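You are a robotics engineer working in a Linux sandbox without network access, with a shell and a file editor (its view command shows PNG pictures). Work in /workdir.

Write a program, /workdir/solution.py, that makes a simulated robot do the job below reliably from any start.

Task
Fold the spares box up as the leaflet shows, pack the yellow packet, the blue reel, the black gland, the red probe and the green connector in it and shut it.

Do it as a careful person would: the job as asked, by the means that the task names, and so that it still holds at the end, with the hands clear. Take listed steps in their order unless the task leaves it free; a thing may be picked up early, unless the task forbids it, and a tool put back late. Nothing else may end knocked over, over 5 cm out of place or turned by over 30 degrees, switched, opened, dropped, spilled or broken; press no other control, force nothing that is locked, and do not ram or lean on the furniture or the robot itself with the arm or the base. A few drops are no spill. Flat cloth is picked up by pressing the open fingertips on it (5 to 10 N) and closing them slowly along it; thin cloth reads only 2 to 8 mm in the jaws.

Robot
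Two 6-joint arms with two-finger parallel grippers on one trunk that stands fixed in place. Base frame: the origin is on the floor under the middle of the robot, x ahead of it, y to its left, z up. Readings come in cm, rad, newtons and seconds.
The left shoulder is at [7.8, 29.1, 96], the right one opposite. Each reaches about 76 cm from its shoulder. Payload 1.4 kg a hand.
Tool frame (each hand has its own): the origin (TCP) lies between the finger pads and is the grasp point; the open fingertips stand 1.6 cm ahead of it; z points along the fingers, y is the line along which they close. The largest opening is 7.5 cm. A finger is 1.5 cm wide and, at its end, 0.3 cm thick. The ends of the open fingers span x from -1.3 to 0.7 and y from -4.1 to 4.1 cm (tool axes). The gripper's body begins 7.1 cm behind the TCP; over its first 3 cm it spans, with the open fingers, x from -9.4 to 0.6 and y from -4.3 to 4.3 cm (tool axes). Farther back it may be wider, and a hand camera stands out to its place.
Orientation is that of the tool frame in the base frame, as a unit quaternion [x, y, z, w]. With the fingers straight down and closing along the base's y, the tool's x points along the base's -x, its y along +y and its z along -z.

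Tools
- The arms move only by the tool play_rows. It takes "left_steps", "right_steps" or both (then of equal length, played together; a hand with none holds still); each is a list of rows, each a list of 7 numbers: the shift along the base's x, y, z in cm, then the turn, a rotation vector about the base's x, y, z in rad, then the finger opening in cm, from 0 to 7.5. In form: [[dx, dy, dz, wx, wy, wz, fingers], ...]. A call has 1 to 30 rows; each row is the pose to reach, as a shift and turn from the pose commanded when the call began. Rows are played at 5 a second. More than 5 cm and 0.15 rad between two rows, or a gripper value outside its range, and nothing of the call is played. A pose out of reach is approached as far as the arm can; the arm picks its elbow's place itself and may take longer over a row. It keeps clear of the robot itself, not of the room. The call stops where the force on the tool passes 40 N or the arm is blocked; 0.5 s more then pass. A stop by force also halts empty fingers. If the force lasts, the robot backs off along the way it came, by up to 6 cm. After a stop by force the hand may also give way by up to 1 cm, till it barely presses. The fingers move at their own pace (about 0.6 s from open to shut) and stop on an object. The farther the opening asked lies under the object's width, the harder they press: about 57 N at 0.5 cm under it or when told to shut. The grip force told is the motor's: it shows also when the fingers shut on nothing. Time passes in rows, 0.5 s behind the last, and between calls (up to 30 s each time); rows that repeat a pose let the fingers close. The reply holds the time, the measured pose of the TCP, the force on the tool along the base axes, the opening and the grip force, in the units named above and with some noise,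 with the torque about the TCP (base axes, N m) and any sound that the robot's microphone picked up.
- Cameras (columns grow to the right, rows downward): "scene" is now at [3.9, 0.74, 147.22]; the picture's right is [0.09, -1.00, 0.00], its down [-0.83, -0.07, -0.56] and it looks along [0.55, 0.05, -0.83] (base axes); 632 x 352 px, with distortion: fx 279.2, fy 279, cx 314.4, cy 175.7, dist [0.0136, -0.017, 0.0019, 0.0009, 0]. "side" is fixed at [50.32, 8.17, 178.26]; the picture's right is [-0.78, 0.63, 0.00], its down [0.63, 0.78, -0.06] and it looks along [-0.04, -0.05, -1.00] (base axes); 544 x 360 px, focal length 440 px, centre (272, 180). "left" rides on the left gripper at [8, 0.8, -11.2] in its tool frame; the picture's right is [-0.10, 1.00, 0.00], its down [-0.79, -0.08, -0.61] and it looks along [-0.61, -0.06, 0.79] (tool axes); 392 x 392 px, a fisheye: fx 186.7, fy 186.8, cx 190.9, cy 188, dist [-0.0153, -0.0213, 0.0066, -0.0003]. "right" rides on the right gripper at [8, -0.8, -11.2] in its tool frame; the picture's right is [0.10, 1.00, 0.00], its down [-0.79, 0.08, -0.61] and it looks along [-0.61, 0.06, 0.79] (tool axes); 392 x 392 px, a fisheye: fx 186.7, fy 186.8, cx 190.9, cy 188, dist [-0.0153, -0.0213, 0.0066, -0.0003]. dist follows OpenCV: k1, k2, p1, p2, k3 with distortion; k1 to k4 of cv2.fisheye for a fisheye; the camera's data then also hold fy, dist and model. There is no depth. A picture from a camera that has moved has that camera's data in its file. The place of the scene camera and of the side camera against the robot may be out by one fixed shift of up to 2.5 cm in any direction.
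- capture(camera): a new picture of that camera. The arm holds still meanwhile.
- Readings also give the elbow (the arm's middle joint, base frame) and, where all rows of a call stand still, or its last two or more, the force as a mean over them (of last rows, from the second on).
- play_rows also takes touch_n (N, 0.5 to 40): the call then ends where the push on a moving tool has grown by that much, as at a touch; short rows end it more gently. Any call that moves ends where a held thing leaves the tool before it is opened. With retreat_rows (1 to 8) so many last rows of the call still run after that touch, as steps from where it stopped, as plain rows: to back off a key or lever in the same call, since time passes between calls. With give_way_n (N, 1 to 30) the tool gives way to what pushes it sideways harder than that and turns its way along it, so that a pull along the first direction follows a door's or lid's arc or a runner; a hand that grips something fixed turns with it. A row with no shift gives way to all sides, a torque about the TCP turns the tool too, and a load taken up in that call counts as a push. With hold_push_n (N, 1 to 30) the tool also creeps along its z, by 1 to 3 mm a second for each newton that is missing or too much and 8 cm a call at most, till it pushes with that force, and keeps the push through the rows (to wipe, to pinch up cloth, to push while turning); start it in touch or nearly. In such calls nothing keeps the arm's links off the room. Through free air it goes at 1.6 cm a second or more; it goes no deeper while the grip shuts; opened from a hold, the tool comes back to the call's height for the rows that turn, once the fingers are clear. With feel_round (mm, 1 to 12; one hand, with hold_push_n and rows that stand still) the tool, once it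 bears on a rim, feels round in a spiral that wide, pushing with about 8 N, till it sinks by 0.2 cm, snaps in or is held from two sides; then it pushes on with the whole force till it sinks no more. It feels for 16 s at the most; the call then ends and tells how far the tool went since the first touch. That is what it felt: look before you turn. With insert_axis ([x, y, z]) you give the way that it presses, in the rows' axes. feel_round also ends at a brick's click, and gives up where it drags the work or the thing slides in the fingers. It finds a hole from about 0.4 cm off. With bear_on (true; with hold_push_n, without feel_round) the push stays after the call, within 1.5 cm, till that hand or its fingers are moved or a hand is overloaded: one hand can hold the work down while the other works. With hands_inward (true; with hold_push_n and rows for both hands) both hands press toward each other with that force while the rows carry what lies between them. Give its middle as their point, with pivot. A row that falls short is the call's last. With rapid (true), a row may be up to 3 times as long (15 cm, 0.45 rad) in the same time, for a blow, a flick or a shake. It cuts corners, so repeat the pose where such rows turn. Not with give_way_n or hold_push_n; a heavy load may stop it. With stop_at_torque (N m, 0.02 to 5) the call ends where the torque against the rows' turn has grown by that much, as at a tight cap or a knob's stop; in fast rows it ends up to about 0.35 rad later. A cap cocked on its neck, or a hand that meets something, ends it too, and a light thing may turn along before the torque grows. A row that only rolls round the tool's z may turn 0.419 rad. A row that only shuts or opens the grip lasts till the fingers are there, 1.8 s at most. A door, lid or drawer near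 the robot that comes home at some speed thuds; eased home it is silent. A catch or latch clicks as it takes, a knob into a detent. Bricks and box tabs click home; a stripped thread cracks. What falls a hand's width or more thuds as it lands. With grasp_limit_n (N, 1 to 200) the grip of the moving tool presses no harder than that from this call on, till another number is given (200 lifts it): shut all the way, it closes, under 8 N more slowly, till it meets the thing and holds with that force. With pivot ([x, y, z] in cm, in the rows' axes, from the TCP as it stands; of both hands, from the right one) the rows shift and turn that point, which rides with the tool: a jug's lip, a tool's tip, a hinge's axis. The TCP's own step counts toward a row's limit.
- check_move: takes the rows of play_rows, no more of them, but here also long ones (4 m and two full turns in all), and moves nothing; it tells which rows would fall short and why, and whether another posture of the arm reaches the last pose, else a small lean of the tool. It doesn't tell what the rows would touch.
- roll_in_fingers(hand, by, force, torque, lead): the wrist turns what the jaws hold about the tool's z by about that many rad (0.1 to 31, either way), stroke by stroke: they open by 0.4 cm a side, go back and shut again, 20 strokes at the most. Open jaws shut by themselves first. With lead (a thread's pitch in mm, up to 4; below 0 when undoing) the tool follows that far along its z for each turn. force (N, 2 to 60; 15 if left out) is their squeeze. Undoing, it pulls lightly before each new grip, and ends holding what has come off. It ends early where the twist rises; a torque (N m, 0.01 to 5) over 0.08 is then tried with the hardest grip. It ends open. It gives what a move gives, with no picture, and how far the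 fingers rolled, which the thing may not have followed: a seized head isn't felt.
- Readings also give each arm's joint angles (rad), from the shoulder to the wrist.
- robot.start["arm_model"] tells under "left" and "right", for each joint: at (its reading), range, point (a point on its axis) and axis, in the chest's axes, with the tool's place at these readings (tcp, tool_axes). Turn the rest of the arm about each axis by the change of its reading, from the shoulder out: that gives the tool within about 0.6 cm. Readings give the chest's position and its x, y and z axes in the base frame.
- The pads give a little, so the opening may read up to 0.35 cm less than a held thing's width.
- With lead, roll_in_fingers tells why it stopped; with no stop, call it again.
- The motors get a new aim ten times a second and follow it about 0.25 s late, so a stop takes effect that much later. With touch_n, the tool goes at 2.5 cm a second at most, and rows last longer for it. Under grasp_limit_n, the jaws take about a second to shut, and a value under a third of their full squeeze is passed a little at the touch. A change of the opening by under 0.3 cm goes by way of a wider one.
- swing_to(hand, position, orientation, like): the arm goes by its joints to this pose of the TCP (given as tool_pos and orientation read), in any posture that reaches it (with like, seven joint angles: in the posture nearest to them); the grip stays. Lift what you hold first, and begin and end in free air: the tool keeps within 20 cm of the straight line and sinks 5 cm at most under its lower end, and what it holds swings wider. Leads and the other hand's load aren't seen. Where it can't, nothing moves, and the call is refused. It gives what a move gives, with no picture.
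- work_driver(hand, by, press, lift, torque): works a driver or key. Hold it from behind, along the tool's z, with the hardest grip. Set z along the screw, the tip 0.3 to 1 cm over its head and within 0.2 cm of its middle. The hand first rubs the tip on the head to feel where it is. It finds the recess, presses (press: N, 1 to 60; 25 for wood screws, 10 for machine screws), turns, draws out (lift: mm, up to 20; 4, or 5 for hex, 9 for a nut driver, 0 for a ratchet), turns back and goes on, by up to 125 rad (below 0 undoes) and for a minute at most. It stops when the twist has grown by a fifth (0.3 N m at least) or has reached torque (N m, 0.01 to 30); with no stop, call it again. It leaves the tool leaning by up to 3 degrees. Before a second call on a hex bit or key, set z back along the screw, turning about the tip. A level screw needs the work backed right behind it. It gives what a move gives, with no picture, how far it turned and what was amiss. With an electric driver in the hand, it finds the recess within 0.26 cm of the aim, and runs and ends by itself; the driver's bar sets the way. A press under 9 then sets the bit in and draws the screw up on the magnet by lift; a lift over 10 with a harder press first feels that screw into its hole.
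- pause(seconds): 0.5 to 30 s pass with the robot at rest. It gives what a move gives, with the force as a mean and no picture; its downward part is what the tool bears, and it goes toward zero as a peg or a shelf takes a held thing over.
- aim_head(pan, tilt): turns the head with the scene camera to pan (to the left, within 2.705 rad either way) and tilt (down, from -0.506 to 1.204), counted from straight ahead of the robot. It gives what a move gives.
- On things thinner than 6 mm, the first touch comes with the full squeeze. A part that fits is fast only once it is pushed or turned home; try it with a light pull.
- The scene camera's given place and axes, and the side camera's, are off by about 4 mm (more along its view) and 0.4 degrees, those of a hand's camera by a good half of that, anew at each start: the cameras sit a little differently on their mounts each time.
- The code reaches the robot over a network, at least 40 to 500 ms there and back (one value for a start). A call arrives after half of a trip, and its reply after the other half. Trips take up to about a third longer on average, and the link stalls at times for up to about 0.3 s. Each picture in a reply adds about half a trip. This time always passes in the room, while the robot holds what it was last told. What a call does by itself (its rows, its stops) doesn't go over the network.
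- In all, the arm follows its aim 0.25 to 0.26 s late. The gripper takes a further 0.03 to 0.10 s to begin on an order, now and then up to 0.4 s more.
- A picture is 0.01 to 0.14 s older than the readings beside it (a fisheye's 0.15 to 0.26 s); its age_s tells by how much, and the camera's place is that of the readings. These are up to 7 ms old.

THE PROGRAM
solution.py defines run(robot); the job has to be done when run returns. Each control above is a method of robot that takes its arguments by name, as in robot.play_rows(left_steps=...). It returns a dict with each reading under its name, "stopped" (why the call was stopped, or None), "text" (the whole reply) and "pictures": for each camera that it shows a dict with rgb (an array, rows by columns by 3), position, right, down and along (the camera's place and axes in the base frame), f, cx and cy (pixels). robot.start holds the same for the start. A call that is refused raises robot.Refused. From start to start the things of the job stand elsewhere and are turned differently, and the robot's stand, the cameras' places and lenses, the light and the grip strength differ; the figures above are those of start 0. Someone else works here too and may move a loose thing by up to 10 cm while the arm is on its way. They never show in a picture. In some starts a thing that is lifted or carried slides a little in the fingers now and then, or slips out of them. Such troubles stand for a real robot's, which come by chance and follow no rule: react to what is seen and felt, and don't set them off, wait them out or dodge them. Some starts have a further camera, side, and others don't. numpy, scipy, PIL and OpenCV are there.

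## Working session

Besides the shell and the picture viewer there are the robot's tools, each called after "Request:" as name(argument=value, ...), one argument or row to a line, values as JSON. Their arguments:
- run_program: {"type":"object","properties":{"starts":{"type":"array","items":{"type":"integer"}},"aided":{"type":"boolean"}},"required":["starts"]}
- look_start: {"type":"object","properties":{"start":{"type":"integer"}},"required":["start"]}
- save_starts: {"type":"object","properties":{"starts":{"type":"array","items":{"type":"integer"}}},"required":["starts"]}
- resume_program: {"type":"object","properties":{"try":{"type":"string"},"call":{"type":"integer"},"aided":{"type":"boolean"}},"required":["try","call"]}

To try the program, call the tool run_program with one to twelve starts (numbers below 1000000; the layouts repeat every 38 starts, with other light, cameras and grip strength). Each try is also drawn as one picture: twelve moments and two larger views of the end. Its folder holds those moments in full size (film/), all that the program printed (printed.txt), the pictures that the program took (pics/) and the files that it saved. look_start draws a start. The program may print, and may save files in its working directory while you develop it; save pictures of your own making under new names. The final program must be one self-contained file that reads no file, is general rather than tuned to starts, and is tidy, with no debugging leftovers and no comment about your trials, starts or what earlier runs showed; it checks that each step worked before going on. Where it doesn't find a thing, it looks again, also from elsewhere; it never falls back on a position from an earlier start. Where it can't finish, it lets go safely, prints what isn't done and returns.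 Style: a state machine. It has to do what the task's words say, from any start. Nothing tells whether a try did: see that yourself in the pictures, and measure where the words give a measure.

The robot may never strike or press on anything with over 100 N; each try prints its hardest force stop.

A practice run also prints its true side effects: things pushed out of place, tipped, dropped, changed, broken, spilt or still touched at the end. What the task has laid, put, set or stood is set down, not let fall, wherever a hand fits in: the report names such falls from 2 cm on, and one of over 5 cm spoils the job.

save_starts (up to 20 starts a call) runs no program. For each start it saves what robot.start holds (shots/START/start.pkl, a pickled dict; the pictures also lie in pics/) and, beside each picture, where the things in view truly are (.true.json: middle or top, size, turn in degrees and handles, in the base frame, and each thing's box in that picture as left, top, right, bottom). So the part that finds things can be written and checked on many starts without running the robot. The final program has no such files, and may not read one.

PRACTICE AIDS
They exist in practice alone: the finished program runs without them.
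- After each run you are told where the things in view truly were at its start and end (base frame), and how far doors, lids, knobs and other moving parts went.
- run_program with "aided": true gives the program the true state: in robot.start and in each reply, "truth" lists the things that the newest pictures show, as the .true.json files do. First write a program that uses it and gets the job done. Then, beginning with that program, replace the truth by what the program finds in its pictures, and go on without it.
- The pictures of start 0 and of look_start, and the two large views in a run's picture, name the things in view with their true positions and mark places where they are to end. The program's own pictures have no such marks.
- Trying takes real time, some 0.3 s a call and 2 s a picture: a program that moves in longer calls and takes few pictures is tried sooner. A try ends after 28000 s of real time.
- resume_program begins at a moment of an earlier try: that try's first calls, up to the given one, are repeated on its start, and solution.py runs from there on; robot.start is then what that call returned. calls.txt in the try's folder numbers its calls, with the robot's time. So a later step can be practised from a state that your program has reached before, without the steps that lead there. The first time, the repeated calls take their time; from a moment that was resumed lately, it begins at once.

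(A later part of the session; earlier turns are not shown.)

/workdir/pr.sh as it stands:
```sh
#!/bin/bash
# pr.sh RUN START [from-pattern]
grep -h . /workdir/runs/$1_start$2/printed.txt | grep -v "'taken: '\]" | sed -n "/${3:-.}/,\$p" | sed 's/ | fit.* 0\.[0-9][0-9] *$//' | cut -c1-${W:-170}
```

Request:
run_program(
  starts=[33,1,8,14,15,20,7,2],
  aided=true,
)

```text
start 33: the program ran to its end; ended at 1220 s after 630 calls; force stops 1, the hardest at 40 N; side effects: none; picture: runs/058_start33/film.png
truly, at the start (base frame, cm): spares box middle [39.9, 2.1, 72.1], turned -176.0 degrees; yellow packet middle [37.2, 27.1, 73.0], turned 24.0 degrees; spares box inside top [39.9, 1.9, 72.3], turned -176.0 degrees; blue reel middle [60.2, 26.9, 72.9], turned -42.0 degrees; black gland middle [33.8, 36.4, 73.1], turned 178.0 degrees; red probe middle [52.7, -43.5, 73.0], turned 3.0 degrees; green connector middle [60.2, -18.3, 73.0], turned -63.0 degrees; surge arrester socket middle [37.0, -58.5, 74.3], turned -83.0 degrees; black plug-in fuse middle [35.0, -66.0, 73.1], turned -86.0 degrees; black fuse holder middle [50.0, -60.5, 75.1], turned -94.0 degrees; red fuse holder middle [50.0, -66.5, 75.1], turned -85.0 degrees; red plug-in fuse middle [35.0, -72.0, 73.1], turned -98.0 degrees; spares box right front ear middle [27.5, 11.0, 72.1], turned to -0.0 degrees (shut 90.0, open 0.0); spares box inner wall middle [38.8, 17.5, 72.1], turned to -0.0 degrees (shut 90.0, open 0.0); spares box wall top middle [39.0, 14.7, 72.1], turned to -0.0 degrees (shut 90.0, open 0.0); spares box front wall middle [39.2, 11.8, 72.1], turned to -0.0 degrees (shut 90.0, open 0.0)
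truly, at the end (base frame, cm): spares box middle [40.4, -0.4, 72.1], turned -178.0 degrees; yellow packet middle [45.1, 2.2, 73.3], turned 8.0 degrees; spares box inside top [40.4, -0.6, 72.3], turned -178.0 degrees; blue reel middle [43.6, -3.8, 73.2], turned -89.0 degrees; black gland middle [36.2, -4.5, 73.4], turned -90.0 degrees; red probe middle [36.4, 2.8, 73.3], turned -111.0 degrees; green connector middle [37.0, -1.0, 73.3], turned 2.0 degrees; spares box wall top middle [40.2, 6.4, 77.3], turned to 79.3 degrees (shut 90.0, open 0.0); spares box right front ear middle [34.0, 6.2, 74.7], turned to 89.6 degrees (shut 90.0, open 0.0); spares box front wall middle [40.2, 6.8, 74.7], turned to 89.5 degrees (shut 90.0, open 0.0); spares box inner wall middle [40.2, 6.1, 74.9], turned to 99.8 degrees (shut 90.0, open 0.0); spares box lid flap middle [40.2, 5.6, 74.5], turned to 85.0 degrees (shut 90.0, open 0.0); spares box left front ear middle [46.4, 6.6, 74.7], turned to 89.6 degrees (shut 90.0, open 0.0); spares box right back ear middle [34.3, -7.4, 74.7], turned to 89.7 degrees (shut 90.0, open 0.0); spares box lid middle [40.4, -1.1, 77.0], turned to 94.8 degrees (shut 90.0, open 0.0); spares box back wall middle [40.7, -7.7, 74.7], turned to 87.8 degrees (shut 90.0, open 0.0)
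truly, parts that move: spares box right front ear turns from 90 (shut) to 0 (open) degrees: -0 at the start, -27.7 to 171 on the way, 89.6 at the end; spares box inner wall turns from 90 (shut) to 0 (open) degrees: -0 at the start, -1.2 to 113.5 on the way, 99.8 at the end; spares box wall top turns from 90 (shut) to 0 (open) degrees: -0 at the start, -0.1 to 86.9 on the way, 79.3 at the end; spares box front wall turns from 90 (shut) to 0 (open) degrees: -0 at the start, -0.2 to 90.5 on the way, 89.5 at the end; spares box lid flap turns from 90 (shut) to 0 (open) degrees: 0 at the start, 0 to 118 on the way, 85 at the end; spares box right lid wing turns from 90 (shut) to 0 (open) degrees: 0 at the start, 0 to 172 on the way, 99.6 at the end; spares box lid turns from 90 (shut) to 0 (open) degrees: 0 at the start, -3.5 to 95.1 on the way, 94.8 at the end; spares box left lid wing turns from 90 (shut) to 0 (open) degrees: 0 at the start, 0 to 172 on the way, 100.9 at the end

start 1: the program ran to its end; ended at 748 s after 368 calls; force stops 0; side effects: none; picture: runs/058_start1/film.png
truly, at the start (base frame, cm): spares box middle [50.7, 3.8, 72.1], turned 169.0 degrees; yellow packet middle [45.0, 30.3, 73.0], turned 104.0 degrees; spares box inside top [50.6, 3.6, 72.3], turned 169.0 degrees; blue reel middle [32.6, 26.9, 72.9], turned 44.0 degrees; black gland middle [41.5, 21.1, 73.1], turned 57.0 degrees; red probe middle [42.5, -35.6, 73.0], turned -149.0 degrees; green connector middle [59.3, -34.0, 73.0], turned -146.0 degrees; spares box right lid wing middle [36.5, -13.0, 72.1], turned to 0.0 degrees (shut 90.0, open 0.0); spares box right back ear middle [37.3, -3.4, 72.1], turned to 0.0 degrees (shut 90.0, open 0.0); spares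 box lid middle [47.0, -14.7, 72.1], turned to -0.0 degrees (shut 90.0, open 0.0); spares box lid flap middle [45.3, -23.3, 72.1], turned to 0.0 degrees (shut 90.0, open 0.0); spares box back wall middle [48.8, -5.7, 72.1], turned to -0.0 degrees (shut 90.0, open 0.0); spares box right front ear middle [41.1, 15.7, 72.1], turned to -0.0 degrees (shut 90.0, open 0.0); spares box right side middle [39.2, 6.1, 72.1], turned to 0.0 degrees (shut 90.0, open 0.0); spares box left lid wing middle [57.3, -17.1, 72.1], turned to 0.0 degrees (shut 90.0, open 0.0); spares box left back ear middle [60.3, -8.0, 72.1], turned to 0.0 degrees (shut 90.0, open 0.0)
truly, at the end (base frame, cm): spares box middle [39.9, -1.2, 72.1], turned -180.0 degrees; yellow packet middle [45.0, 30.3, 73.0], turned 104.0 degrees; spares box inside top [39.9, -1.4, 72.3], turned -180.0 degrees; blue reel middle [54.2, 26.9, 72.9], turned -3.0 degrees; black gland middle [37.8, 30.0, 73.1], turned 91.0 degrees; red probe middle [37.2, -40.0, 73.0], turned -107.0 degrees; green connector middle [59.3, -34.0, 73.0], turned -146.0 degrees; spares box inner wall middle [39.9, 7.2, 78.3], turned to 68.3 degrees (shut 90.0, open 0.0); spares box wall top middle [39.9, 9.2, 76.5], turned to 24.7 degrees (shut 90.0, open 0.0); spares box lid flap middle [40.0, -28.9, 72.2], turned to 0.2 degrees (shut 90.0, open 0.0); spares box right front ear middle [33.5, 5.8, 74.9], turned to 84.9 degrees (shut 90.0, open 0.0); spares box front wall middle [39.9, 7.5, 74.2], turned to 51.7 degrees (shut 90.0, open 0.0); spares box right lid wing middle [29.3, -20.5, 72.2], turned to 0.3 degrees (shut 90.0, open 0.0); spares box lid middle [40.0, -20.1, 72.2], turned to -0.2 degrees (shut 90.0, open 0.0); spares box left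 front ear middle [46.3, 5.6, 74.9], turned to 90.1 degrees (shut 90.0, open 0.0); spares box left lid wing middle [50.6, -20.4, 72.2], turned to 0.2 degrees (shut 90.0, open 0.0)
truly, parts that move: spares box right lid wing turns from 90 (shut) to 0 (open) degrees: 0 at the start, 0 to 0.4 on the way, 0.3 at the end; spares box right back ear turns from 90 (shut) to 0 (open) degrees: 0 at the start, -29.8 to 172 on the way, 91.3 at the end; spares box lid turns from 90 (shut) to 0 (open) degrees: -0 at the start, -0.3 to 0.2 on the way, -0.2 at the end; spares box lid flap turns from 90 (shut) to 0 (open) degrees: 0 at the start, 0 to 0.3 on the way, 0.2 at the end; spares box back wall turns from 90 (shut) to 0 (open) degrees: -0 at the start, -0.3 to 6.2 on the way, 0.1 at the end; spares box right front ear turns from 90 (shut) to 0 (open) degrees: -0 at the start, -29.5 to 172 on the way, 84.9 at the end; spares box right side turns from 90 (shut) to 0 (open) degrees: 0 at the start, 0 to 149.1 on the way, 86.8 at the end; spares box left lid wing turns from 90 (shut) to 0 (open) degrees: 0 at the start, 0 to 0.2 on the way, 0.2 at the end

start 8: the program ran to its end; ended at 1042 s after 498 calls; force stops 0; side effects: none; picture: runs/058_start8/film.png
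truly, at the start (base frame, cm): spares box middle [41.7, 4.4, 72.1], turned -180.0 degrees; yellow packet middle [47.1, 36.9, 73.0], turned 84.0 degrees; spares box inside top [41.8, 4.2, 72.3], turned -180.0 degrees; blue reel middle [33.4, 33.0, 72.9], turned -68.0 degrees; black gland middle [50.4, 28.5, 73.1], turned -135.0 degrees; red probe middle [30.3, -30.6, 73.0], turned -96.0 degrees; green connector middle [41.1, -34.4, 73.0], turned 18.0 degrees; spares box right front ear middle [30.0, 14.1, 72.1], turned to -0.0 degrees (shut 90.0, open 0.0); spares box right side middle [30.0, 4.3, 72.1], turned to 0.0 degrees (shut 90.0, open 0.0); spares box right back ear middle [30.1, -5.4, 72.1], turned to 0.0 degrees (shut 90.0, open 0.0); spares box front wall middle [41.7, 14.1, 72.1], turned to -0.0 degrees (shut 90.0, open 0.0); spares box wall top middle [41.7, 17.0, 72.1], turned to -0.0 degrees (shut 90.0, open 0.0); spares box inner wall middle [41.7, 19.8, 72.1], turned to -0.0 degrees (shut 90.0, open 0.0); spares box right lid wing middle [31.2, -14.9, 72.1], turned to 0.0 degrees (shut 90.0, open 0.0); spares box back wall middle [41.8, -5.3, 72.1], turned to -0.0 degrees (shut 90.0, open 0.0); spares box lid middle [41.9, -14.5, 72.1], turned to -0.0 degrees (shut 90.0, open 0.0)
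truly, at the end (base frame, cm): spares box middle [39.6, 1.0, 72.1], turned 178.0 degrees; yellow packet middle [47.1, 36.9, 73.0], turned 84.0 degrees; spares box inside top [39.5, 0.8, 72.3], turned 178.0 degrees; blue reel middle [33.4, 33.0, 72.9], turned -68.0 degrees; black gland middle [50.4, 28.5, 73.1], turned -135.0 degrees; red probe middle [29.7, -39.6, 73.0], turned -146.0 degrees; green connector middle [44.7, -41.3, 73.0], turned -16.0 degrees; spares box lid flap middle [38.7, -25.5, 74.0], turned to 64.1 degrees (shut 90.0, open 0.0); spares box right lid wing middle [30.6, -18.0, 74.1], turned to 100.5 degrees (shut 90.0, open 0.0); spares box wall top middle [39.8, 7.8, 77.3], turned to 83.2 degrees (shut 90.0, open 0.0); spares box right front ear middle [33.5, 8.0, 74.8], turned to 89.6 degrees (shut 90.0, open 0.0); spares box lid middle [38.9, -17.9, 72.2], turned to -0.4 degrees (shut 90.0, open 0.0); spares box front wall middle [39.8, 8.1, 74.7], turned to 89.5 degrees (shut 90.0, open 0.0); spares box inner wall middle [39.8, 7.4, 74.8], turned to 95.9 degrees (shut 90.0, open 0.0); spares box left lid wing middle [47.7, -18.6, 74.1], turned to 88.4 degrees (shut 90.0, open 0.0); spares box left front ear middle [46.0, 7.6, 74.8], turned to 89.6 degrees (shut 90.0, open 0.0)
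truly, parts that move: spares box right front ear turns from 90 (shut) to 0 (open) degrees: -0 at the start, -26.7 to 170.8 on the way, 89.6 at the end; spares box right side turns from 90 (shut) to 0 (open) degrees: 0 at the start, 0 to 147.9 on the way, 88.9 at the end; spares box right back ear turns from 90 (shut) to 0 (open) degrees: 0 at the start, -27 to 170.3 on the way, 89.5 at the end; spares box front wall turns from 90 (shut) to 0 (open) degrees: -0 at the start, -0.4 to 90.5 on the way, 89.5 at the end; spares box wall top turns from 90 (shut) to 0 (open) degrees: -0 at the start, -0.1 to 88.2 on the way, 83.2 at the end; spares box inner wall turns from 90 (shut) to 0 (open) degrees: -0 at the start, -0.9 to 113.7 on the way, 95.9 at the end; spares box right lid wing turns from 90 (shut) to 0 (open) degrees: 0 at the start, 0 to 172 on the way, 100.5 at the end; spares box back wall turns from 90 (shut) to 0 (open) degrees: -0 at the start, -0.2 to 0.6 on the way, -0.1 at the end

start 14: the program ran to its end; ended at 1196 s after 531 calls; force stops 0; side effects: none; picture: runs/058_start14/film.png
truly, at the start (base frame, cm): spares box middle [45.1, 1.4, 72.1], turned 150.0 degrees; yellow packet middle [38.1, 34.6, 73.0], turned 33.0 degrees; spares box inside top [45.0, 1.3, 72.3], turned 150.0 degrees; blue reel middle [62.4, 20.0, 72.9], turned 6.0 degrees; black gland middle [53.9, 32.3, 73.1], turned -126.0 degrees; red probe middle [50.7, -39.0, 73.0], turned -110.0 degrees; green connector middle [65.4, -8.7, 73.0], turned 115.0 degrees; surge arrester socket middle [42.0, -58.5, 74.3], turned -83.0 degrees; spares box lid flap middle [31.1, -22.5, 72.1], turned to 0.0 degrees (shut 90.0, open 0.0); black plug-in fuse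 middle [40.0, -66.0, 73.1], turned -86.0 degrees; spares box left lid wing middle [44.6, -20.5, 72.1], turned to 0.0 degrees (shut 90.0, open 0.0); red plug-in fuse middle [40.0, -72.0, 73.1], turned -98.0 degrees; black fuse holder middle [55.0, -60.5, 75.1], turned -94.0 degrees; spares box lid middle [35.5, -14.9, 72.1], turned to -0.0 degrees (shut 90.0, open 0.0); red fuse holder middle [55.0, -66.5, 75.1], turned -85.0 degrees; spares box right lid wing middle [26.2, -9.8, 72.1], turned to 0.0 degrees (shut 90.0, open 0.0)
truly, at the end (base frame, cm): spares box middle [41.5, 1.6, 72.1], turned -180.0 degrees; yellow packet middle [38.1, 34.6, 73.0], turned 33.0 degrees; spares box inside top [41.5, 1.5, 72.3], turned -180.0 degrees; blue reel middle [62.4, 20.0, 72.9], turned 6.0 degrees; black gland middle [53.9, 32.3, 73.1], turned -126.0 degrees; red probe middle [50.7, -39.0, 73.0], turned -110.0 degrees; green connector middle [65.4, -8.7, 73.0], turned 115.0 degrees; spares box lid flap middle [41.7, -23.5, 74.2], turned to 101.1 degrees (shut 90.0, open 0.0); spares box right lid wing middle [33.3, -17.7, 74.1], turned to 100.7 degrees (shut 90.0, open 0.0); spares box wall top middle [41.5, 8.5, 77.3], turned to 84.1 degrees (shut 90.0, open 0.0); spares box right front ear middle [35.2, 8.4, 74.8], turned to 89.6 degrees (shut 90.0, open 0.0); spares box front wall middle [41.5, 8.8, 74.7], turned to 89.5 degrees (shut 90.0, open 0.0); spares box lid middle [41.7, -17.3, 72.2], turned to 0.1 degrees (shut 90.0, open 0.0); spares box inner wall middle [41.5, 8.1, 74.8], turned to 95.1 degrees (shut 90.0, open 0.0); spares box left lid wing middle [50.2, -17.5, 74.1], turned to 94.6 degrees (shut 90.0, open 0.0); spares box left front ear middle [47.7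, 8.5, 74.8], turned to 89.6 degrees (shut 90.0, open 0.0)
truly, parts that move: spares box lid flap turns from 90 (shut) to 0 (open) degrees: 0 at the start, 0 to 172 on the way, 101.1 at the end; spares box left lid wing turns from 90 (shut) to 0 (open) degrees: 0 at the start, 0 to 172 on the way, 94.6 at the end; spares box lid turns from 90 (shut) to 0 (open) degrees: -0 at the start, -0.3 to 0.2 on the way, 0.1 at the end; spares box right lid wing turns from 90 (shut) to 0 (open) degrees: 0 at the start, 0 to 172 on the way, 100.7 at the end; spares box right front ear turns from 90 (shut) to 0 (open) degrees: -0 at the start, -22.3 to 172 on the way, 89.6 at the end; spares box left back ear turns from 90 (shut) to 0 (open) degrees: 0 at the start, -28.7 to 172 on the way, 94.1 at the end; spares box inner wall turns from 90 (shut) to 0 (open) degrees: -0 at the start, -1.4 to 114.7 on the way, 95.1 at the end; spares box right side turns from 90 (shut) to 0 (open) degrees: -0 at the start, -0 to 146 on the way, 88.9 at the end

start 15: the program ran to its end; ended at 1326 s after 636 calls; force stops 0; side effects: none; picture: runs/058_start15/film.png
truly, at the start (base frame, cm): spares box middle [46.5, -10.3, 72.1], turned -29.0 degrees; yellow packet middle [43.2, 19.6, 73.0], turned -161.0 degrees; spares box inside top [46.6, -10.1, 72.3], turned -29.0 degrees; blue reel middle [34.8, 20.6, 72.9], turned -84.0 degrees; black gland middle [47.7, 27.8, 73.1], turned -148.0 degrees; red probe middle [44.7, -52.2, 73.0], turned -106.0 degrees; green connector middle [51.1, -33.5, 73.0], turned 73.0 degrees; spares box left front ear middle [31.6, -13.1, 72.1], turned to -0.0 degrees (shut 90.0, open 0.0); spares box left back ear middle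 [41.0, 3.9, 72.1], turned to 0.0 degrees (shut 90.0, open 0.0); spares box left side middle [36.3, -4.6, 72.1], turned to 0.0 degrees (shut 90.0, open 0.0); spares box inner wall middle [39.0, -23.8, 72.1], turned to -0.0 degrees (shut 90.0, open 0.0); spares box wall top middle [40.4, -21.3, 72.1], turned to -0.0 degrees (shut 90.0, open 0.0); spares box front wall middle [41.8, -18.8, 72.1], turned to -0.0 degrees (shut 90.0, open 0.0); spares box left lid wing middle [46.6, 11.7, 72.1], turned to 0.0 degrees (shut 90.0, open 0.0); spares box back wall middle [51.2, -1.8, 72.1], turned to -0.0 degrees (shut 90.0, open 0.0); spares box right front ear middle [52.0, -24.5, 72.1], turned to -0.0 degrees (shut 90.0, open 0.0)
truly, at the end (base frame, cm): spares box middle [39.9, -1.9, 72.1], turned -1.0 degrees; yellow packet middle [57.3, 28.8, 73.0], turned 178.0 degrees; spares box inside top [39.9, -1.7, 72.3], turned -1.0 degrees; blue reel middle [28.9, 31.5, 72.9], turned 73.0 degrees; black gland middle [57.1, 22.0, 73.1], turned -118.0 degrees; red probe middle [44.7, -52.2, 73.0], turned -106.0 degrees; green connector middle [51.1, -33.5, 73.0], turned 73.0 degrees; spares box lid flap middle [40.5, 24.6, 74.1], turned to 65.1 degrees (shut 90.0, open 0.0); spares box left lid wing middle [31.9, 17.5, 74.1], turned to 100.5 degrees (shut 90.0, open 0.0); spares box wall top middle [39.7, -8.7, 77.3], turned to 84.5 degrees (shut 90.0, open 0.0); spares box left front ear middle [33.5, -8.6, 74.8], turned to 89.6 degrees (shut 90.0, open 0.0); spares box front wall middle [39.7, -9.1, 74.7], turned to 89.5 degrees (shut 90.0, open 0.0); spares box lid middle [40.3, 17.0, 72.2], turned to -0.6 degrees (shut 90.0, open 0.0); spares box inner wall middle [39.7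, -8.4, 74.8], turned to 94.7 degrees (shut 90.0, open 0.0); spares box right lid wing middle [49.0, 17.2, 74.1], turned to 91.0 degrees (shut 90.0, open 0.0); spares box right front ear middle [46.0, -8.9, 74.8], turned to 89.6 degrees (shut 90.0, open 0.0)
truly, parts that move: spares box left front ear turns from 90 (shut) to 0 (open) degrees: -0 at the start, -26.7 to 172 on the way, 89.6 at the end; spares box left back ear turns from 90 (shut) to 0 (open) degrees: 0 at the start, -27 to 172 on the way, 90.3 at the end; spares box left side turns from 90 (shut) to 0 (open) degrees: 0 at the start, 0 to 147.8 on the way, 88.9 at the end; spares box inner wall turns from 90 (shut) to 0 (open) degrees: -0 at the start, -0.4 to 115.6 on the way, 94.7 at the end; spares box wall top turns from 90 (shut) to 0 (open) degrees: -0 at the start, -0.1 to 84.9 on the way, 84.5 at the end; spares box front wall turns from 90 (shut) to 0 (open) degrees: -0 at the start, -0.2 to 90.5 on the way, 89.5 at the end; spares box left lid wing turns from 90 (shut) to 0 (open) degrees: 0 at the start, 0 to 172 on the way, 100.5 at the end; spares box back wall turns from 90 (shut) to 0 (open) degrees: -0 at the start, -0.1 to 1.1 on the way, -0 at the end

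start 20: the program ran to its end; ended at 903 s after 388 calls; force stops 2, the hardest at 40 N; side effects: none; picture: runs/058_start20/film.png
truly, at the start (base frame, cm): spares box middle [45.8, -5.1, 72.1], turned 177.0 degrees; yellow packet middle [66.1, 14.8, 73.0], turned -94.0 degrees; spares box inside top [45.8, -5.3, 72.3], turned 177.0 degrees; blue reel middle [38.8, 20.2, 72.9], turned -172.0 degrees; black gland middle [31.5, 15.6, 73.1], turned 74.0 degrees; red probe middle [32.6, -38.9, 73.0], turned 98.0 degrees; green connector middle [40.8, -43.1, 73.0], turned -74.0 degrees; spares box right front ear middle [34.6, 5.2, 72.1], turned to -0.0 degrees (shut 90.0, open 0.0); spares box right lid wing middle [34.3, -23.8, 72.1], turned to 0.0 degrees (shut 90.0, open 0.0); spares box right back ear middle [33.6, -14.2, 72.1], turned to 0.0 degrees (shut 90.0, open 0.0); spares box right side middle [34.1, -4.5, 72.1], turned to 0.0 degrees (shut 90.0, open 0.0); spares box wall top middle [46.4, 7.5, 72.1], turned to -0.0 degrees (shut 90.0, open 0.0); spares box front wall middle [46.2, 4.6, 72.1], turned to -0.0 degrees (shut 90.0, open 0.0); spares box inner wall middle [46.5, 10.4, 72.1], turned to -0.0 degrees (shut 90.0, open 0.0); spares box lid middle [44.9, -24.0, 72.1], turned to -0.0 degrees (shut 90.0, open 0.0); spares box back wall middle [45.3, -14.8, 72.1], turned to -0.0 degrees (shut 90.0, open 0.0)
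truly, at the end (base frame, cm): spares box middle [39.4, -0.5, 72.1], turned 180.0 degrees; yellow packet middle [66.1, 14.8, 73.0], turned -94.0 degrees; spares box inside top [39.4, -0.7, 72.3], turned 180.0 degrees; blue reel middle [57.0, 23.1, 72.9], turned -84.0 degrees; black gland middle [49.5, 24.6, 73.1], turned 83.0 degrees; red probe middle [32.6, -38.9, 73.0], turned 98.0 degrees; green connector middle [40.8, -43.1, 73.0], turned -74.0 degrees; spares box inner wall middle [39.4, 7.9, 78.3], turned to 70.3 degrees (shut 90.0, open 0.0); spares box wall top middle [39.4, 9.9, 76.5], turned to 23.0 degrees (shut 90.0, open 0.0); spares box lid flap middle [39.3, -28.2, 72.2], turned to 0.3 degrees (shut 90.0, open 0.0); spares box right front ear middle [33.0, 6.4, 74.9], turned to 88.6 degrees (shut 90.0, open 0.0); spares box front wall middle [39.4, 8.2, 74.2], turned to 52.0 degrees (shut 90.0, open 0.0); spares box right lid wing middle [28.7, -19.7, 72.2], turned to 0.2 degrees (shut 90.0, open 0.0); spares box lid middle [39.4, -19.4, 72.2], turned to -0.2 degrees (shut 90.0, open 0.0); spares box left front ear middle [45.8, 6.4, 74.9], turned to 88.6 degrees (shut 90.0, open 0.0); spares box right side middle [30.1, -0.5, 74.7], turned to 86.5 degrees (shut 90.0, open 0.0)
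truly, parts that move: spares box right front ear turns from 90 (shut) to 0 (open) degrees: -0 at the start, -26 to 172 on the way, 88.6 at the end; spares box right lid wing turns from 90 (shut) to 0 (open) degrees: 0 at the start, 0 to 0.3 on the way, 0.2 at the end; spares box right back ear turns from 90 (shut) to 0 (open) degrees: 0 at the start, -26.3 to 171.5 on the way, 94 at the end; spares box right side turns from 90 (shut) to 0 (open) degrees: 0 at the start, 0 to 147.5 on the way, 86.5 at the end; spares box wall top turns from 90 (shut) to 0 (open) degrees: -0 at the start, -0.1 to 65.8 on the way, 23 at the end; spares box front wall turns from 90 (shut) to 0 (open) degrees: -0 at the start, -0.2 to 90.7 on the way, 52 at the end; spares box inner wall turns from 90 (shut) to 0 (open) degrees: -0 at the start, -1 to 122.4 on the way, 70.3 at the end; spares box lid turns from 90 (shut) to 0 (open) degrees: -0 at the start, -0.2 to 0.1 on the way, -0.2 at the end

start 7: the program ran to its end; ended at 1115 s after 501 calls; force stops 1, the hardest at 49 N; side effects: none; picture: runs/058_start7/film.png
truly, at the start (base frame, cm): spares box middle [38.3, -11.1, 72.1], turned -170.0 degrees; yellow packet middle [68.2, 8.4, 73.0], turned -80.0 degrees; spares box inside top [38.4, -11.3, 72.3], turned -170.0 degrees; blue reel middle [54.6, 14.9, 72.9], turned -136.0 degrees; black gland middle [35.8, 20.6, 73.1], turned 72.0 degrees; red probe middle [28.6, -44.2, 73.0], turned 71.0 degrees; green connector middle [22.9, -24.7, 73.0], turned -74.0 degrees; spares box right back ear middle [28.5, -22.7, 72.1], turned to 0.0 degrees (shut 90.0, open 0.0); spares box right lid wing middle [31.2, -31.9, 72.1], turned to 0.0 degrees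 (shut 90.0, open 0.0); spares box back wall middle [40.0, -20.7, 72.1], turned to -0.0 degrees (shut 90.0, open 0.0); spares box right side middle [26.8, -13.1, 72.1], turned to 0.0 degrees (shut 90.0, open 0.0); spares box lid middle [41.6, -29.8, 72.1], turned to -0.0 degrees (shut 90.0, open 0.0); spares box lid flap middle [43.1, -38.4, 72.1], turned to 0.0 degrees (shut 90.0, open 0.0); spares box left back ear middle [51.5, -18.6, 72.1], turned to 0.0 degrees (shut 90.0, open 0.0); spares box right front ear middle [25.1, -3.5, 72.1], turned to -0.0 degrees (shut 90.0, open 0.0); spares box left lid wing middle [52.1, -28.2, 72.1], turned to 0.0 degrees (shut 90.0, open 0.0)
truly, at the end (base frame, cm): spares box middle [39.2, -0.3, 72.1], turned -175.0 degrees; yellow packet middle [68.2, 8.4, 73.0], turned -80.0 degrees; spares box inside top [39.2, -0.5, 72.3], turned -175.0 degrees; blue reel middle [57.7, 22.8, 72.9], turned 13.0 degrees; black gland middle [24.7, 28.4, 73.1], turned 13.0 degrees; red probe middle [28.6, -44.2, 73.0], turned 71.0 degrees; green connector middle [22.9, -24.7, 73.0], turned -74.0 degrees; spares box inner wall middle [38.0, 14.9, 73.1], turned to 5.8 degrees (shut 90.0, open 0.0); spares box lid flap middle [41.4, -27.9, 72.2], turned to 0.2 degrees (shut 90.0, open 0.0); spares box right front ear middle [30.1, 6.9, 75.8], turned to 68.0 degrees (shut 90.0, open 0.0); spares box right lid wing middle [30.2, -20.4, 72.2], turned to 0.3 degrees (shut 90.0, open 0.0); spares box wall top middle [38.2, 12.2, 72.2], turned to 11.4 degrees (shut 90.0, open 0.0); spares box front wall middle [38.4, 9.4, 72.2], turned to 0.3 degrees (shut 90.0, open 0.0); spares box lid middle [40.7, -19.2, 72.2], turned to -0.4 degrees (shut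 90.0, open 0.0); spares box left front ear middle [45.0, 6.7, 74.8], turned to 95.6 degrees (shut 90.0, open 0.0); spares box right back ear middle [31.4, -7.7, 75.9], turned to 92.3 degrees (shut 90.0, open 0.0)
truly, parts that move: spares box right back ear turns from 90 (shut) to 0 (open) degrees: 0 at the start, -6.6 to 167 on the way, 92.3 at the end; spares box right lid wing turns from 90 (shut) to 0 (open) degrees: 0 at the start, 0 to 0.4 on the way, 0.3 at the end; spares box back wall turns from 90 (shut) to 0 (open) degrees: -0 at the start, -0.8 to 0.3 on the way, 0.3 at the end; spares box right side turns from 90 (shut) to 0 (open) degrees: 0 at the start, 0 to 138.2 on the way, 53.3 at the end; spares box lid turns from 90 (shut) to 0 (open) degrees: -0 at the start, -0.4 to -0 on the way, -0.4 at the end; spares box lid flap turns from 90 (shut) to 0 (open) degrees: 0 at the start, 0 to 0.3 on the way, 0.2 at the end; spares box left back ear turns from 90 (shut) to 0 (open) degrees: 0 at the start, -33 to 172 on the way, 95.7 at the end; spares box right front ear turns from 90 (shut) to 0 (open) degrees: -0 at the start, -6.6 to 123.4 on the way, 68 at the end

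start 2: the program ran to its end; ended at 20 s after 13 calls; force stops 0; side effects: none; picture: runs/058_start2/film.png
truly, at the start (base frame, cm): spares box middle [32.4, -1.7, 72.1], turned 174.0 degrees; yellow packet middle [46.2, 28.9, 73.0], turned -27.0 degrees; spares box inside top [32.4, -1.9, 72.3], turned 174.0 degrees; blue reel middle [53.8, 11.5, 72.9], turned -170.0 degrees; black gland middle [29.8, 33.9, 73.1], turned 108.0 degrees; red probe middle [55.3, -26.8, 73.0], turned -86.0 degrees; green connector middle [48.9, -15.2, 73.0], turned 36.0 degrees; spares box inner wall middle [33.9, 13.7, 72.1], turned to -0.0 degrees (shut 90.0, open 0.0); spares box wall top middle [33.6, 10.8, 72.1], turned to -0.0 degrees (shut 90.0, open 0.0); spares box front wall middle [33.4, 8.0, 72.1], turned to -0.0 degrees (shut 90.0, open 0.0); spares box left front ear middle [45.0, 6.8, 72.1], turned to -0.0 degrees (shut 90.0, open 0.0); surge arrester socket middle [32.0, -58.5, 74.3], turned -83.0 degrees; spares box right front ear middle [21.7, 9.1, 72.1], turned to -0.0 degrees (shut 90.0, open 0.0); spares box lid flap middle [29.7, -29.3, 72.1], turned to 0.0 degrees (shut 90.0, open 0.0); spares box left side middle [44.1, -2.9, 72.1], turned to -0.0 degrees (shut 90.0, open 0.0); black plug-in fuse middle [30.0, -66.0, 73.1], turned -86.0 degrees
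truly, at the end (base frame, cm): spares box middle [32.4, -1.7, 72.1], turned 174.0 degrees; yellow packet middle [46.2, 28.9, 73.0], turned -27.0 degrees; spares box inside top [32.4, -1.9, 72.3], turned 174.0 degrees; blue reel middle [53.8, 11.5, 72.9], turned -170.0 degrees; black gland middle [29.8, 33.9, 73.1], turned 108.0 degrees; red probe middle [55.3, -26.8, 73.0], turned -86.0 degrees; green connector middle [48.9, -15.2, 73.0], turned 36.0 degrees; spares box lid flap middle [29.7, -29.3, 72.1], turned to 0.0 degrees (shut 90.0, open 0.0); spares box left lid wing middle [41.1, -21.9, 72.1], turned to 0.0 degrees (shut 90.0, open 0.0); spares box lid middle [30.6, -20.6, 72.1], turned to -0.0 degrees (shut 90.0, open 0.0); spares box inner wall middle [33.9, 13.7, 72.1], turned to -0.0 degrees (shut 90.0, open 0.0); spares box right lid wing middle [20.0, -19.8, 72.1], turned to 0.0 degrees (shut 90.0, open 0.0); spares box wall top middle [33.6, 10.8, 72.1], turned to -0.0 degrees (shut 90.0, open 0.0); spares box back wall middle [31.5, -11.4, 72.1], turned to -0.0 degrees (shut 90.0, open 0.0); spares box left back ear middle [43.1, -12.5, 72.1], turned to 0.0 degrees (shut 90.0, open 0.0); surge arrester socket middle [32.0, -58.5, 74.3], turned -83.0 degrees
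truly, parts that move: spares box inner wall turns from 90 (shut) to 0 (open) degrees: -0 at the start, -0 to -0 on the way, -0 at the end; spares box wall top turns from 90 (shut) to 0 (open) degrees: -0 at the start, -0 to -0 on the way, -0 at the end; spares box front wall turns from 90 (shut) to 0 (open) degrees: -0 at the start, -0 to -0 on the way, -0 at the end; spares box left front ear turns from 90 (shut) to 0 (open) degrees: -0 at the start, -0 to -0 on the way, -0 at the end; spares box right front ear turns from 90 (shut) to 0 (open) degrees: -0 at the start, -0 to -0 on the way, -0 at the end; spares box lid flap turns from 90 (shut) to 0 (open) degrees: 0 at the start, 0 to 0 on the way, 0 at the end; spares box left side turns from 90 (shut) to 0 (open) degrees: -0 at the start, -0 to -0 on the way, -0 at the end; spares box left lid wing turns from 90 (shut) to 0 (open) degrees: 0 at the start, 0 to 0 on the way, 0 at the end
```

```bash
cd /workdir; sed -i 's/| sed .s\/ | fit.*\/\/. |/| sed "s\/ | fit.*\/\/; s\/ t0\/\/" |/' pr.sh; W=175 ./pr.sh 058 33 'roll_front' | grep -v "^   <\|-> True"| cut -c1-175 | sed 's/LS=[0-9?]* //; s/LFE=[0-9?]* //; s/RFE=[0-9?]* //; s/RS=[0-9?]* //' | head -70; ./pr.sh 058 2
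```

```text
roll_front
   STOP 243 row 30 (left hand): the held thing left the tool; the commanded pose  [2.1, -3.0, -0.2] [0.5, 0.7, 0.0]
   STOP 245 row 2 (left hand): the held thing left the tool; the commanded pose i [0.5, -1.3, 1.6] [0.5, 0.0, -0.9]
lock_front
   ! 250 ['heard: click, click']
  look 509s FW=90 WT=79 IW=100 LBE=94 RBE=91 @41.0,0.7,183
pinch_up right left wing 0.2
   STOP 274 row 9 (right hand): the arm was blocked (hand on something outside);  [-1.0, -0.6, -0.1] [0.1, 0.2, 0.5]
recover
  look 546s FW=90 WT=79 IW=100 LBE=94 LW=6 RBE=91 @41.1,0.6,184
pinch_up right left wing 6.3
   STOP 294 row 9 (right hand): the arm was blocked (hand on something outside);  [-0.1, 0.1, 0.1] [-0.3, -0.2, 0.8]
recover
  look 582s FW=90 WT=79 IW=100 LBE=94 LW=25 RBE=91 @41.0,0.6,183
pinch_up right right wing 0.3
  look 617s FW=90 WT=79 IW=100 LBE=94? LW=25 RBE=91? RW=4 @40.9,0.5,183
pinch_up right right wing 3.5
  look 650s FW=90 WT=79 IW=100 LBE=94? LW=25 RBE=91? RW=24 @40.8,0.5,183
pinch_up right flap 0.3
  look 677s FW=90 WT=79 IW=100 FL=23 LBE=94? LW=25 RBE=91? RW=24 @40.8,0.4,183
push_over right left wing 165 16 9.5
  look 721s FW=90 WT=79 IW=100 FL=23 LBE=94? LW=101 RBE=91? RW=24 @40.8,0.4,183
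push_over right right wing 165 16 9.5
  look 765s FW=90 WT=79 IW=100 FL=23 LBE=94? LW=101 RBE=91? RW=101 @40.8,0.4,184
push_over right flap 104 20 0
  look 804s FW=90 WT=79 IW=100 FL=64 LBE=94? LW=101 RBE=91? RW=101 @40.8,0.5,184
raise_lid
  look 841s FW=90 WT=79 IW=100 BW=2? FL=64 LBE=94? LW=101 RBE=91? RW=101 @40.8,0.5,184
raise_lid
  look 878s FW=90 WT=79 IW=100 BW=27? FL=65 LBE=94? LW=101 RBE=91? RW=100 @40.9,0.4,184
raise_lid
  look 913s FW=90 WT=79 IW=100 BW=33? FL=65 LBE=94? LW=101 RBE=91? RW=100 @40.9,0.3,184
pick left yellow packet 0 18
   -> False
pick left yellow packet 0 18
put left  79.5
  look 956s FW=90 WT=79 IW=100 BW=33? FL=65 LBE=94? LW=101 RBE=91? RW=100 @40.9,0.4,184
pick left blue reel 0 18
put left  79.5
  look 982s FW=90 WT=79 IW=100 BW=33? FL=65 LBE=94? LW=101 RBE=91? RW=100 @40.9,0.4,184
pick left black gland 0 18
put left  79.5
  look 1011s FW=90 WT=79 IW=100 BW=32? FL=65 LBE=94? LW=101 RBE=83? RW=100 @40.7,0.1,185
pick right red probe 0 18
put right  88.5
  look 1043s FW=90 WT=79 IW=100 BW=32? FL=65 LBE=94? LW=101 RBE=83? RW=100 @40.7,0.1,185
pick right green connector 0 18
put right  88.5
  look 1080s FW=90 WT=79 IW=100 BW=32? FL=65 LBE=94? LW=101 RBE=83? RW=100 @40.8,0.1,185
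drag 
  look 1105s FW=90 WT=79 IW=100 BW=3? FL=63 LBE=94? LW=101 RBE=83? RW=100 @40.7,-0.3,181
lower_lid 7.3
   STOP 571 row 9 (right hand): the force on the tool passed its limit at 40 N (t [-0.3, -0.1, -0.2] [-0.6, 2.2, 0.6]
recover
  look 1136s FW=90 WT=79 IW=100 BW=7? FL=63 LBE=93? LW=101 RBE=83? RW=100 @40.6,0.0,181
lower_lid 0
     lowered BW=90 LID=60 FL=63 LW=101 RW=100 LBE=93 RBE=90 FW=90 @40.7,0.2,182 gap 0.01 f41 [0.8, -0.9, -0.8] [-0.2, 0.2, 2.0]
tuck_flap 0 2.5
     swept BW=86 LID=74 FL=118 LW=101? RW=100 LBE=93? RBE=89 FW=90 @40.8,0.0,181 gap 0.01 f41 [-1.1, 4.4, 0.2] [0.8, -5.2, 3.1]
     entered BW=87 LID=89 FL=98 LW=101? RW=100? LBE=93? RBE=90 FW=90 @40.6,-0.2,182 gap 0.01 f41 [-0.4, 6.8, -2.2] [1.8, -4.1, 9.6]
     released BW=88 LID=95 FL=85 LW=101? RW=100 LBE=90 RBE=90 FW=90 @40.4,-0.4,182 gap 0.01 f41 [1.2, -1.6, 0.2] [0.4, 0.7, 4.9]
     home BW=88 LID=95 FL=85 LW=101? RW=100 LBE=90 RBE=90 FW=90 @40.4,-0.4,182 gap 0.01 f41 [-0.1, 0.1, -0.2] [0.0, -2.0, 17.2]
  look 1198s FW=90 WT=79 IW=100 BW=88 LID=95 FL=85 LBE=90? LW=101? RBE=90 RW=100? @40.4,-0.4,182
     later BW=88 LID=95 FL=85 LW=101? RW=100? LBE=90? RBE=90 FW=90 @40.4,-0.4,182 gap 0.01 f41 [-0.7, 0.3, 0.3] [-0.2, -0.2, 0.6]
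END sim 1219 real 946 cpu 37 
STUCK the flat box is not to be seen
END sim 19 real 14 cpu 3 
```

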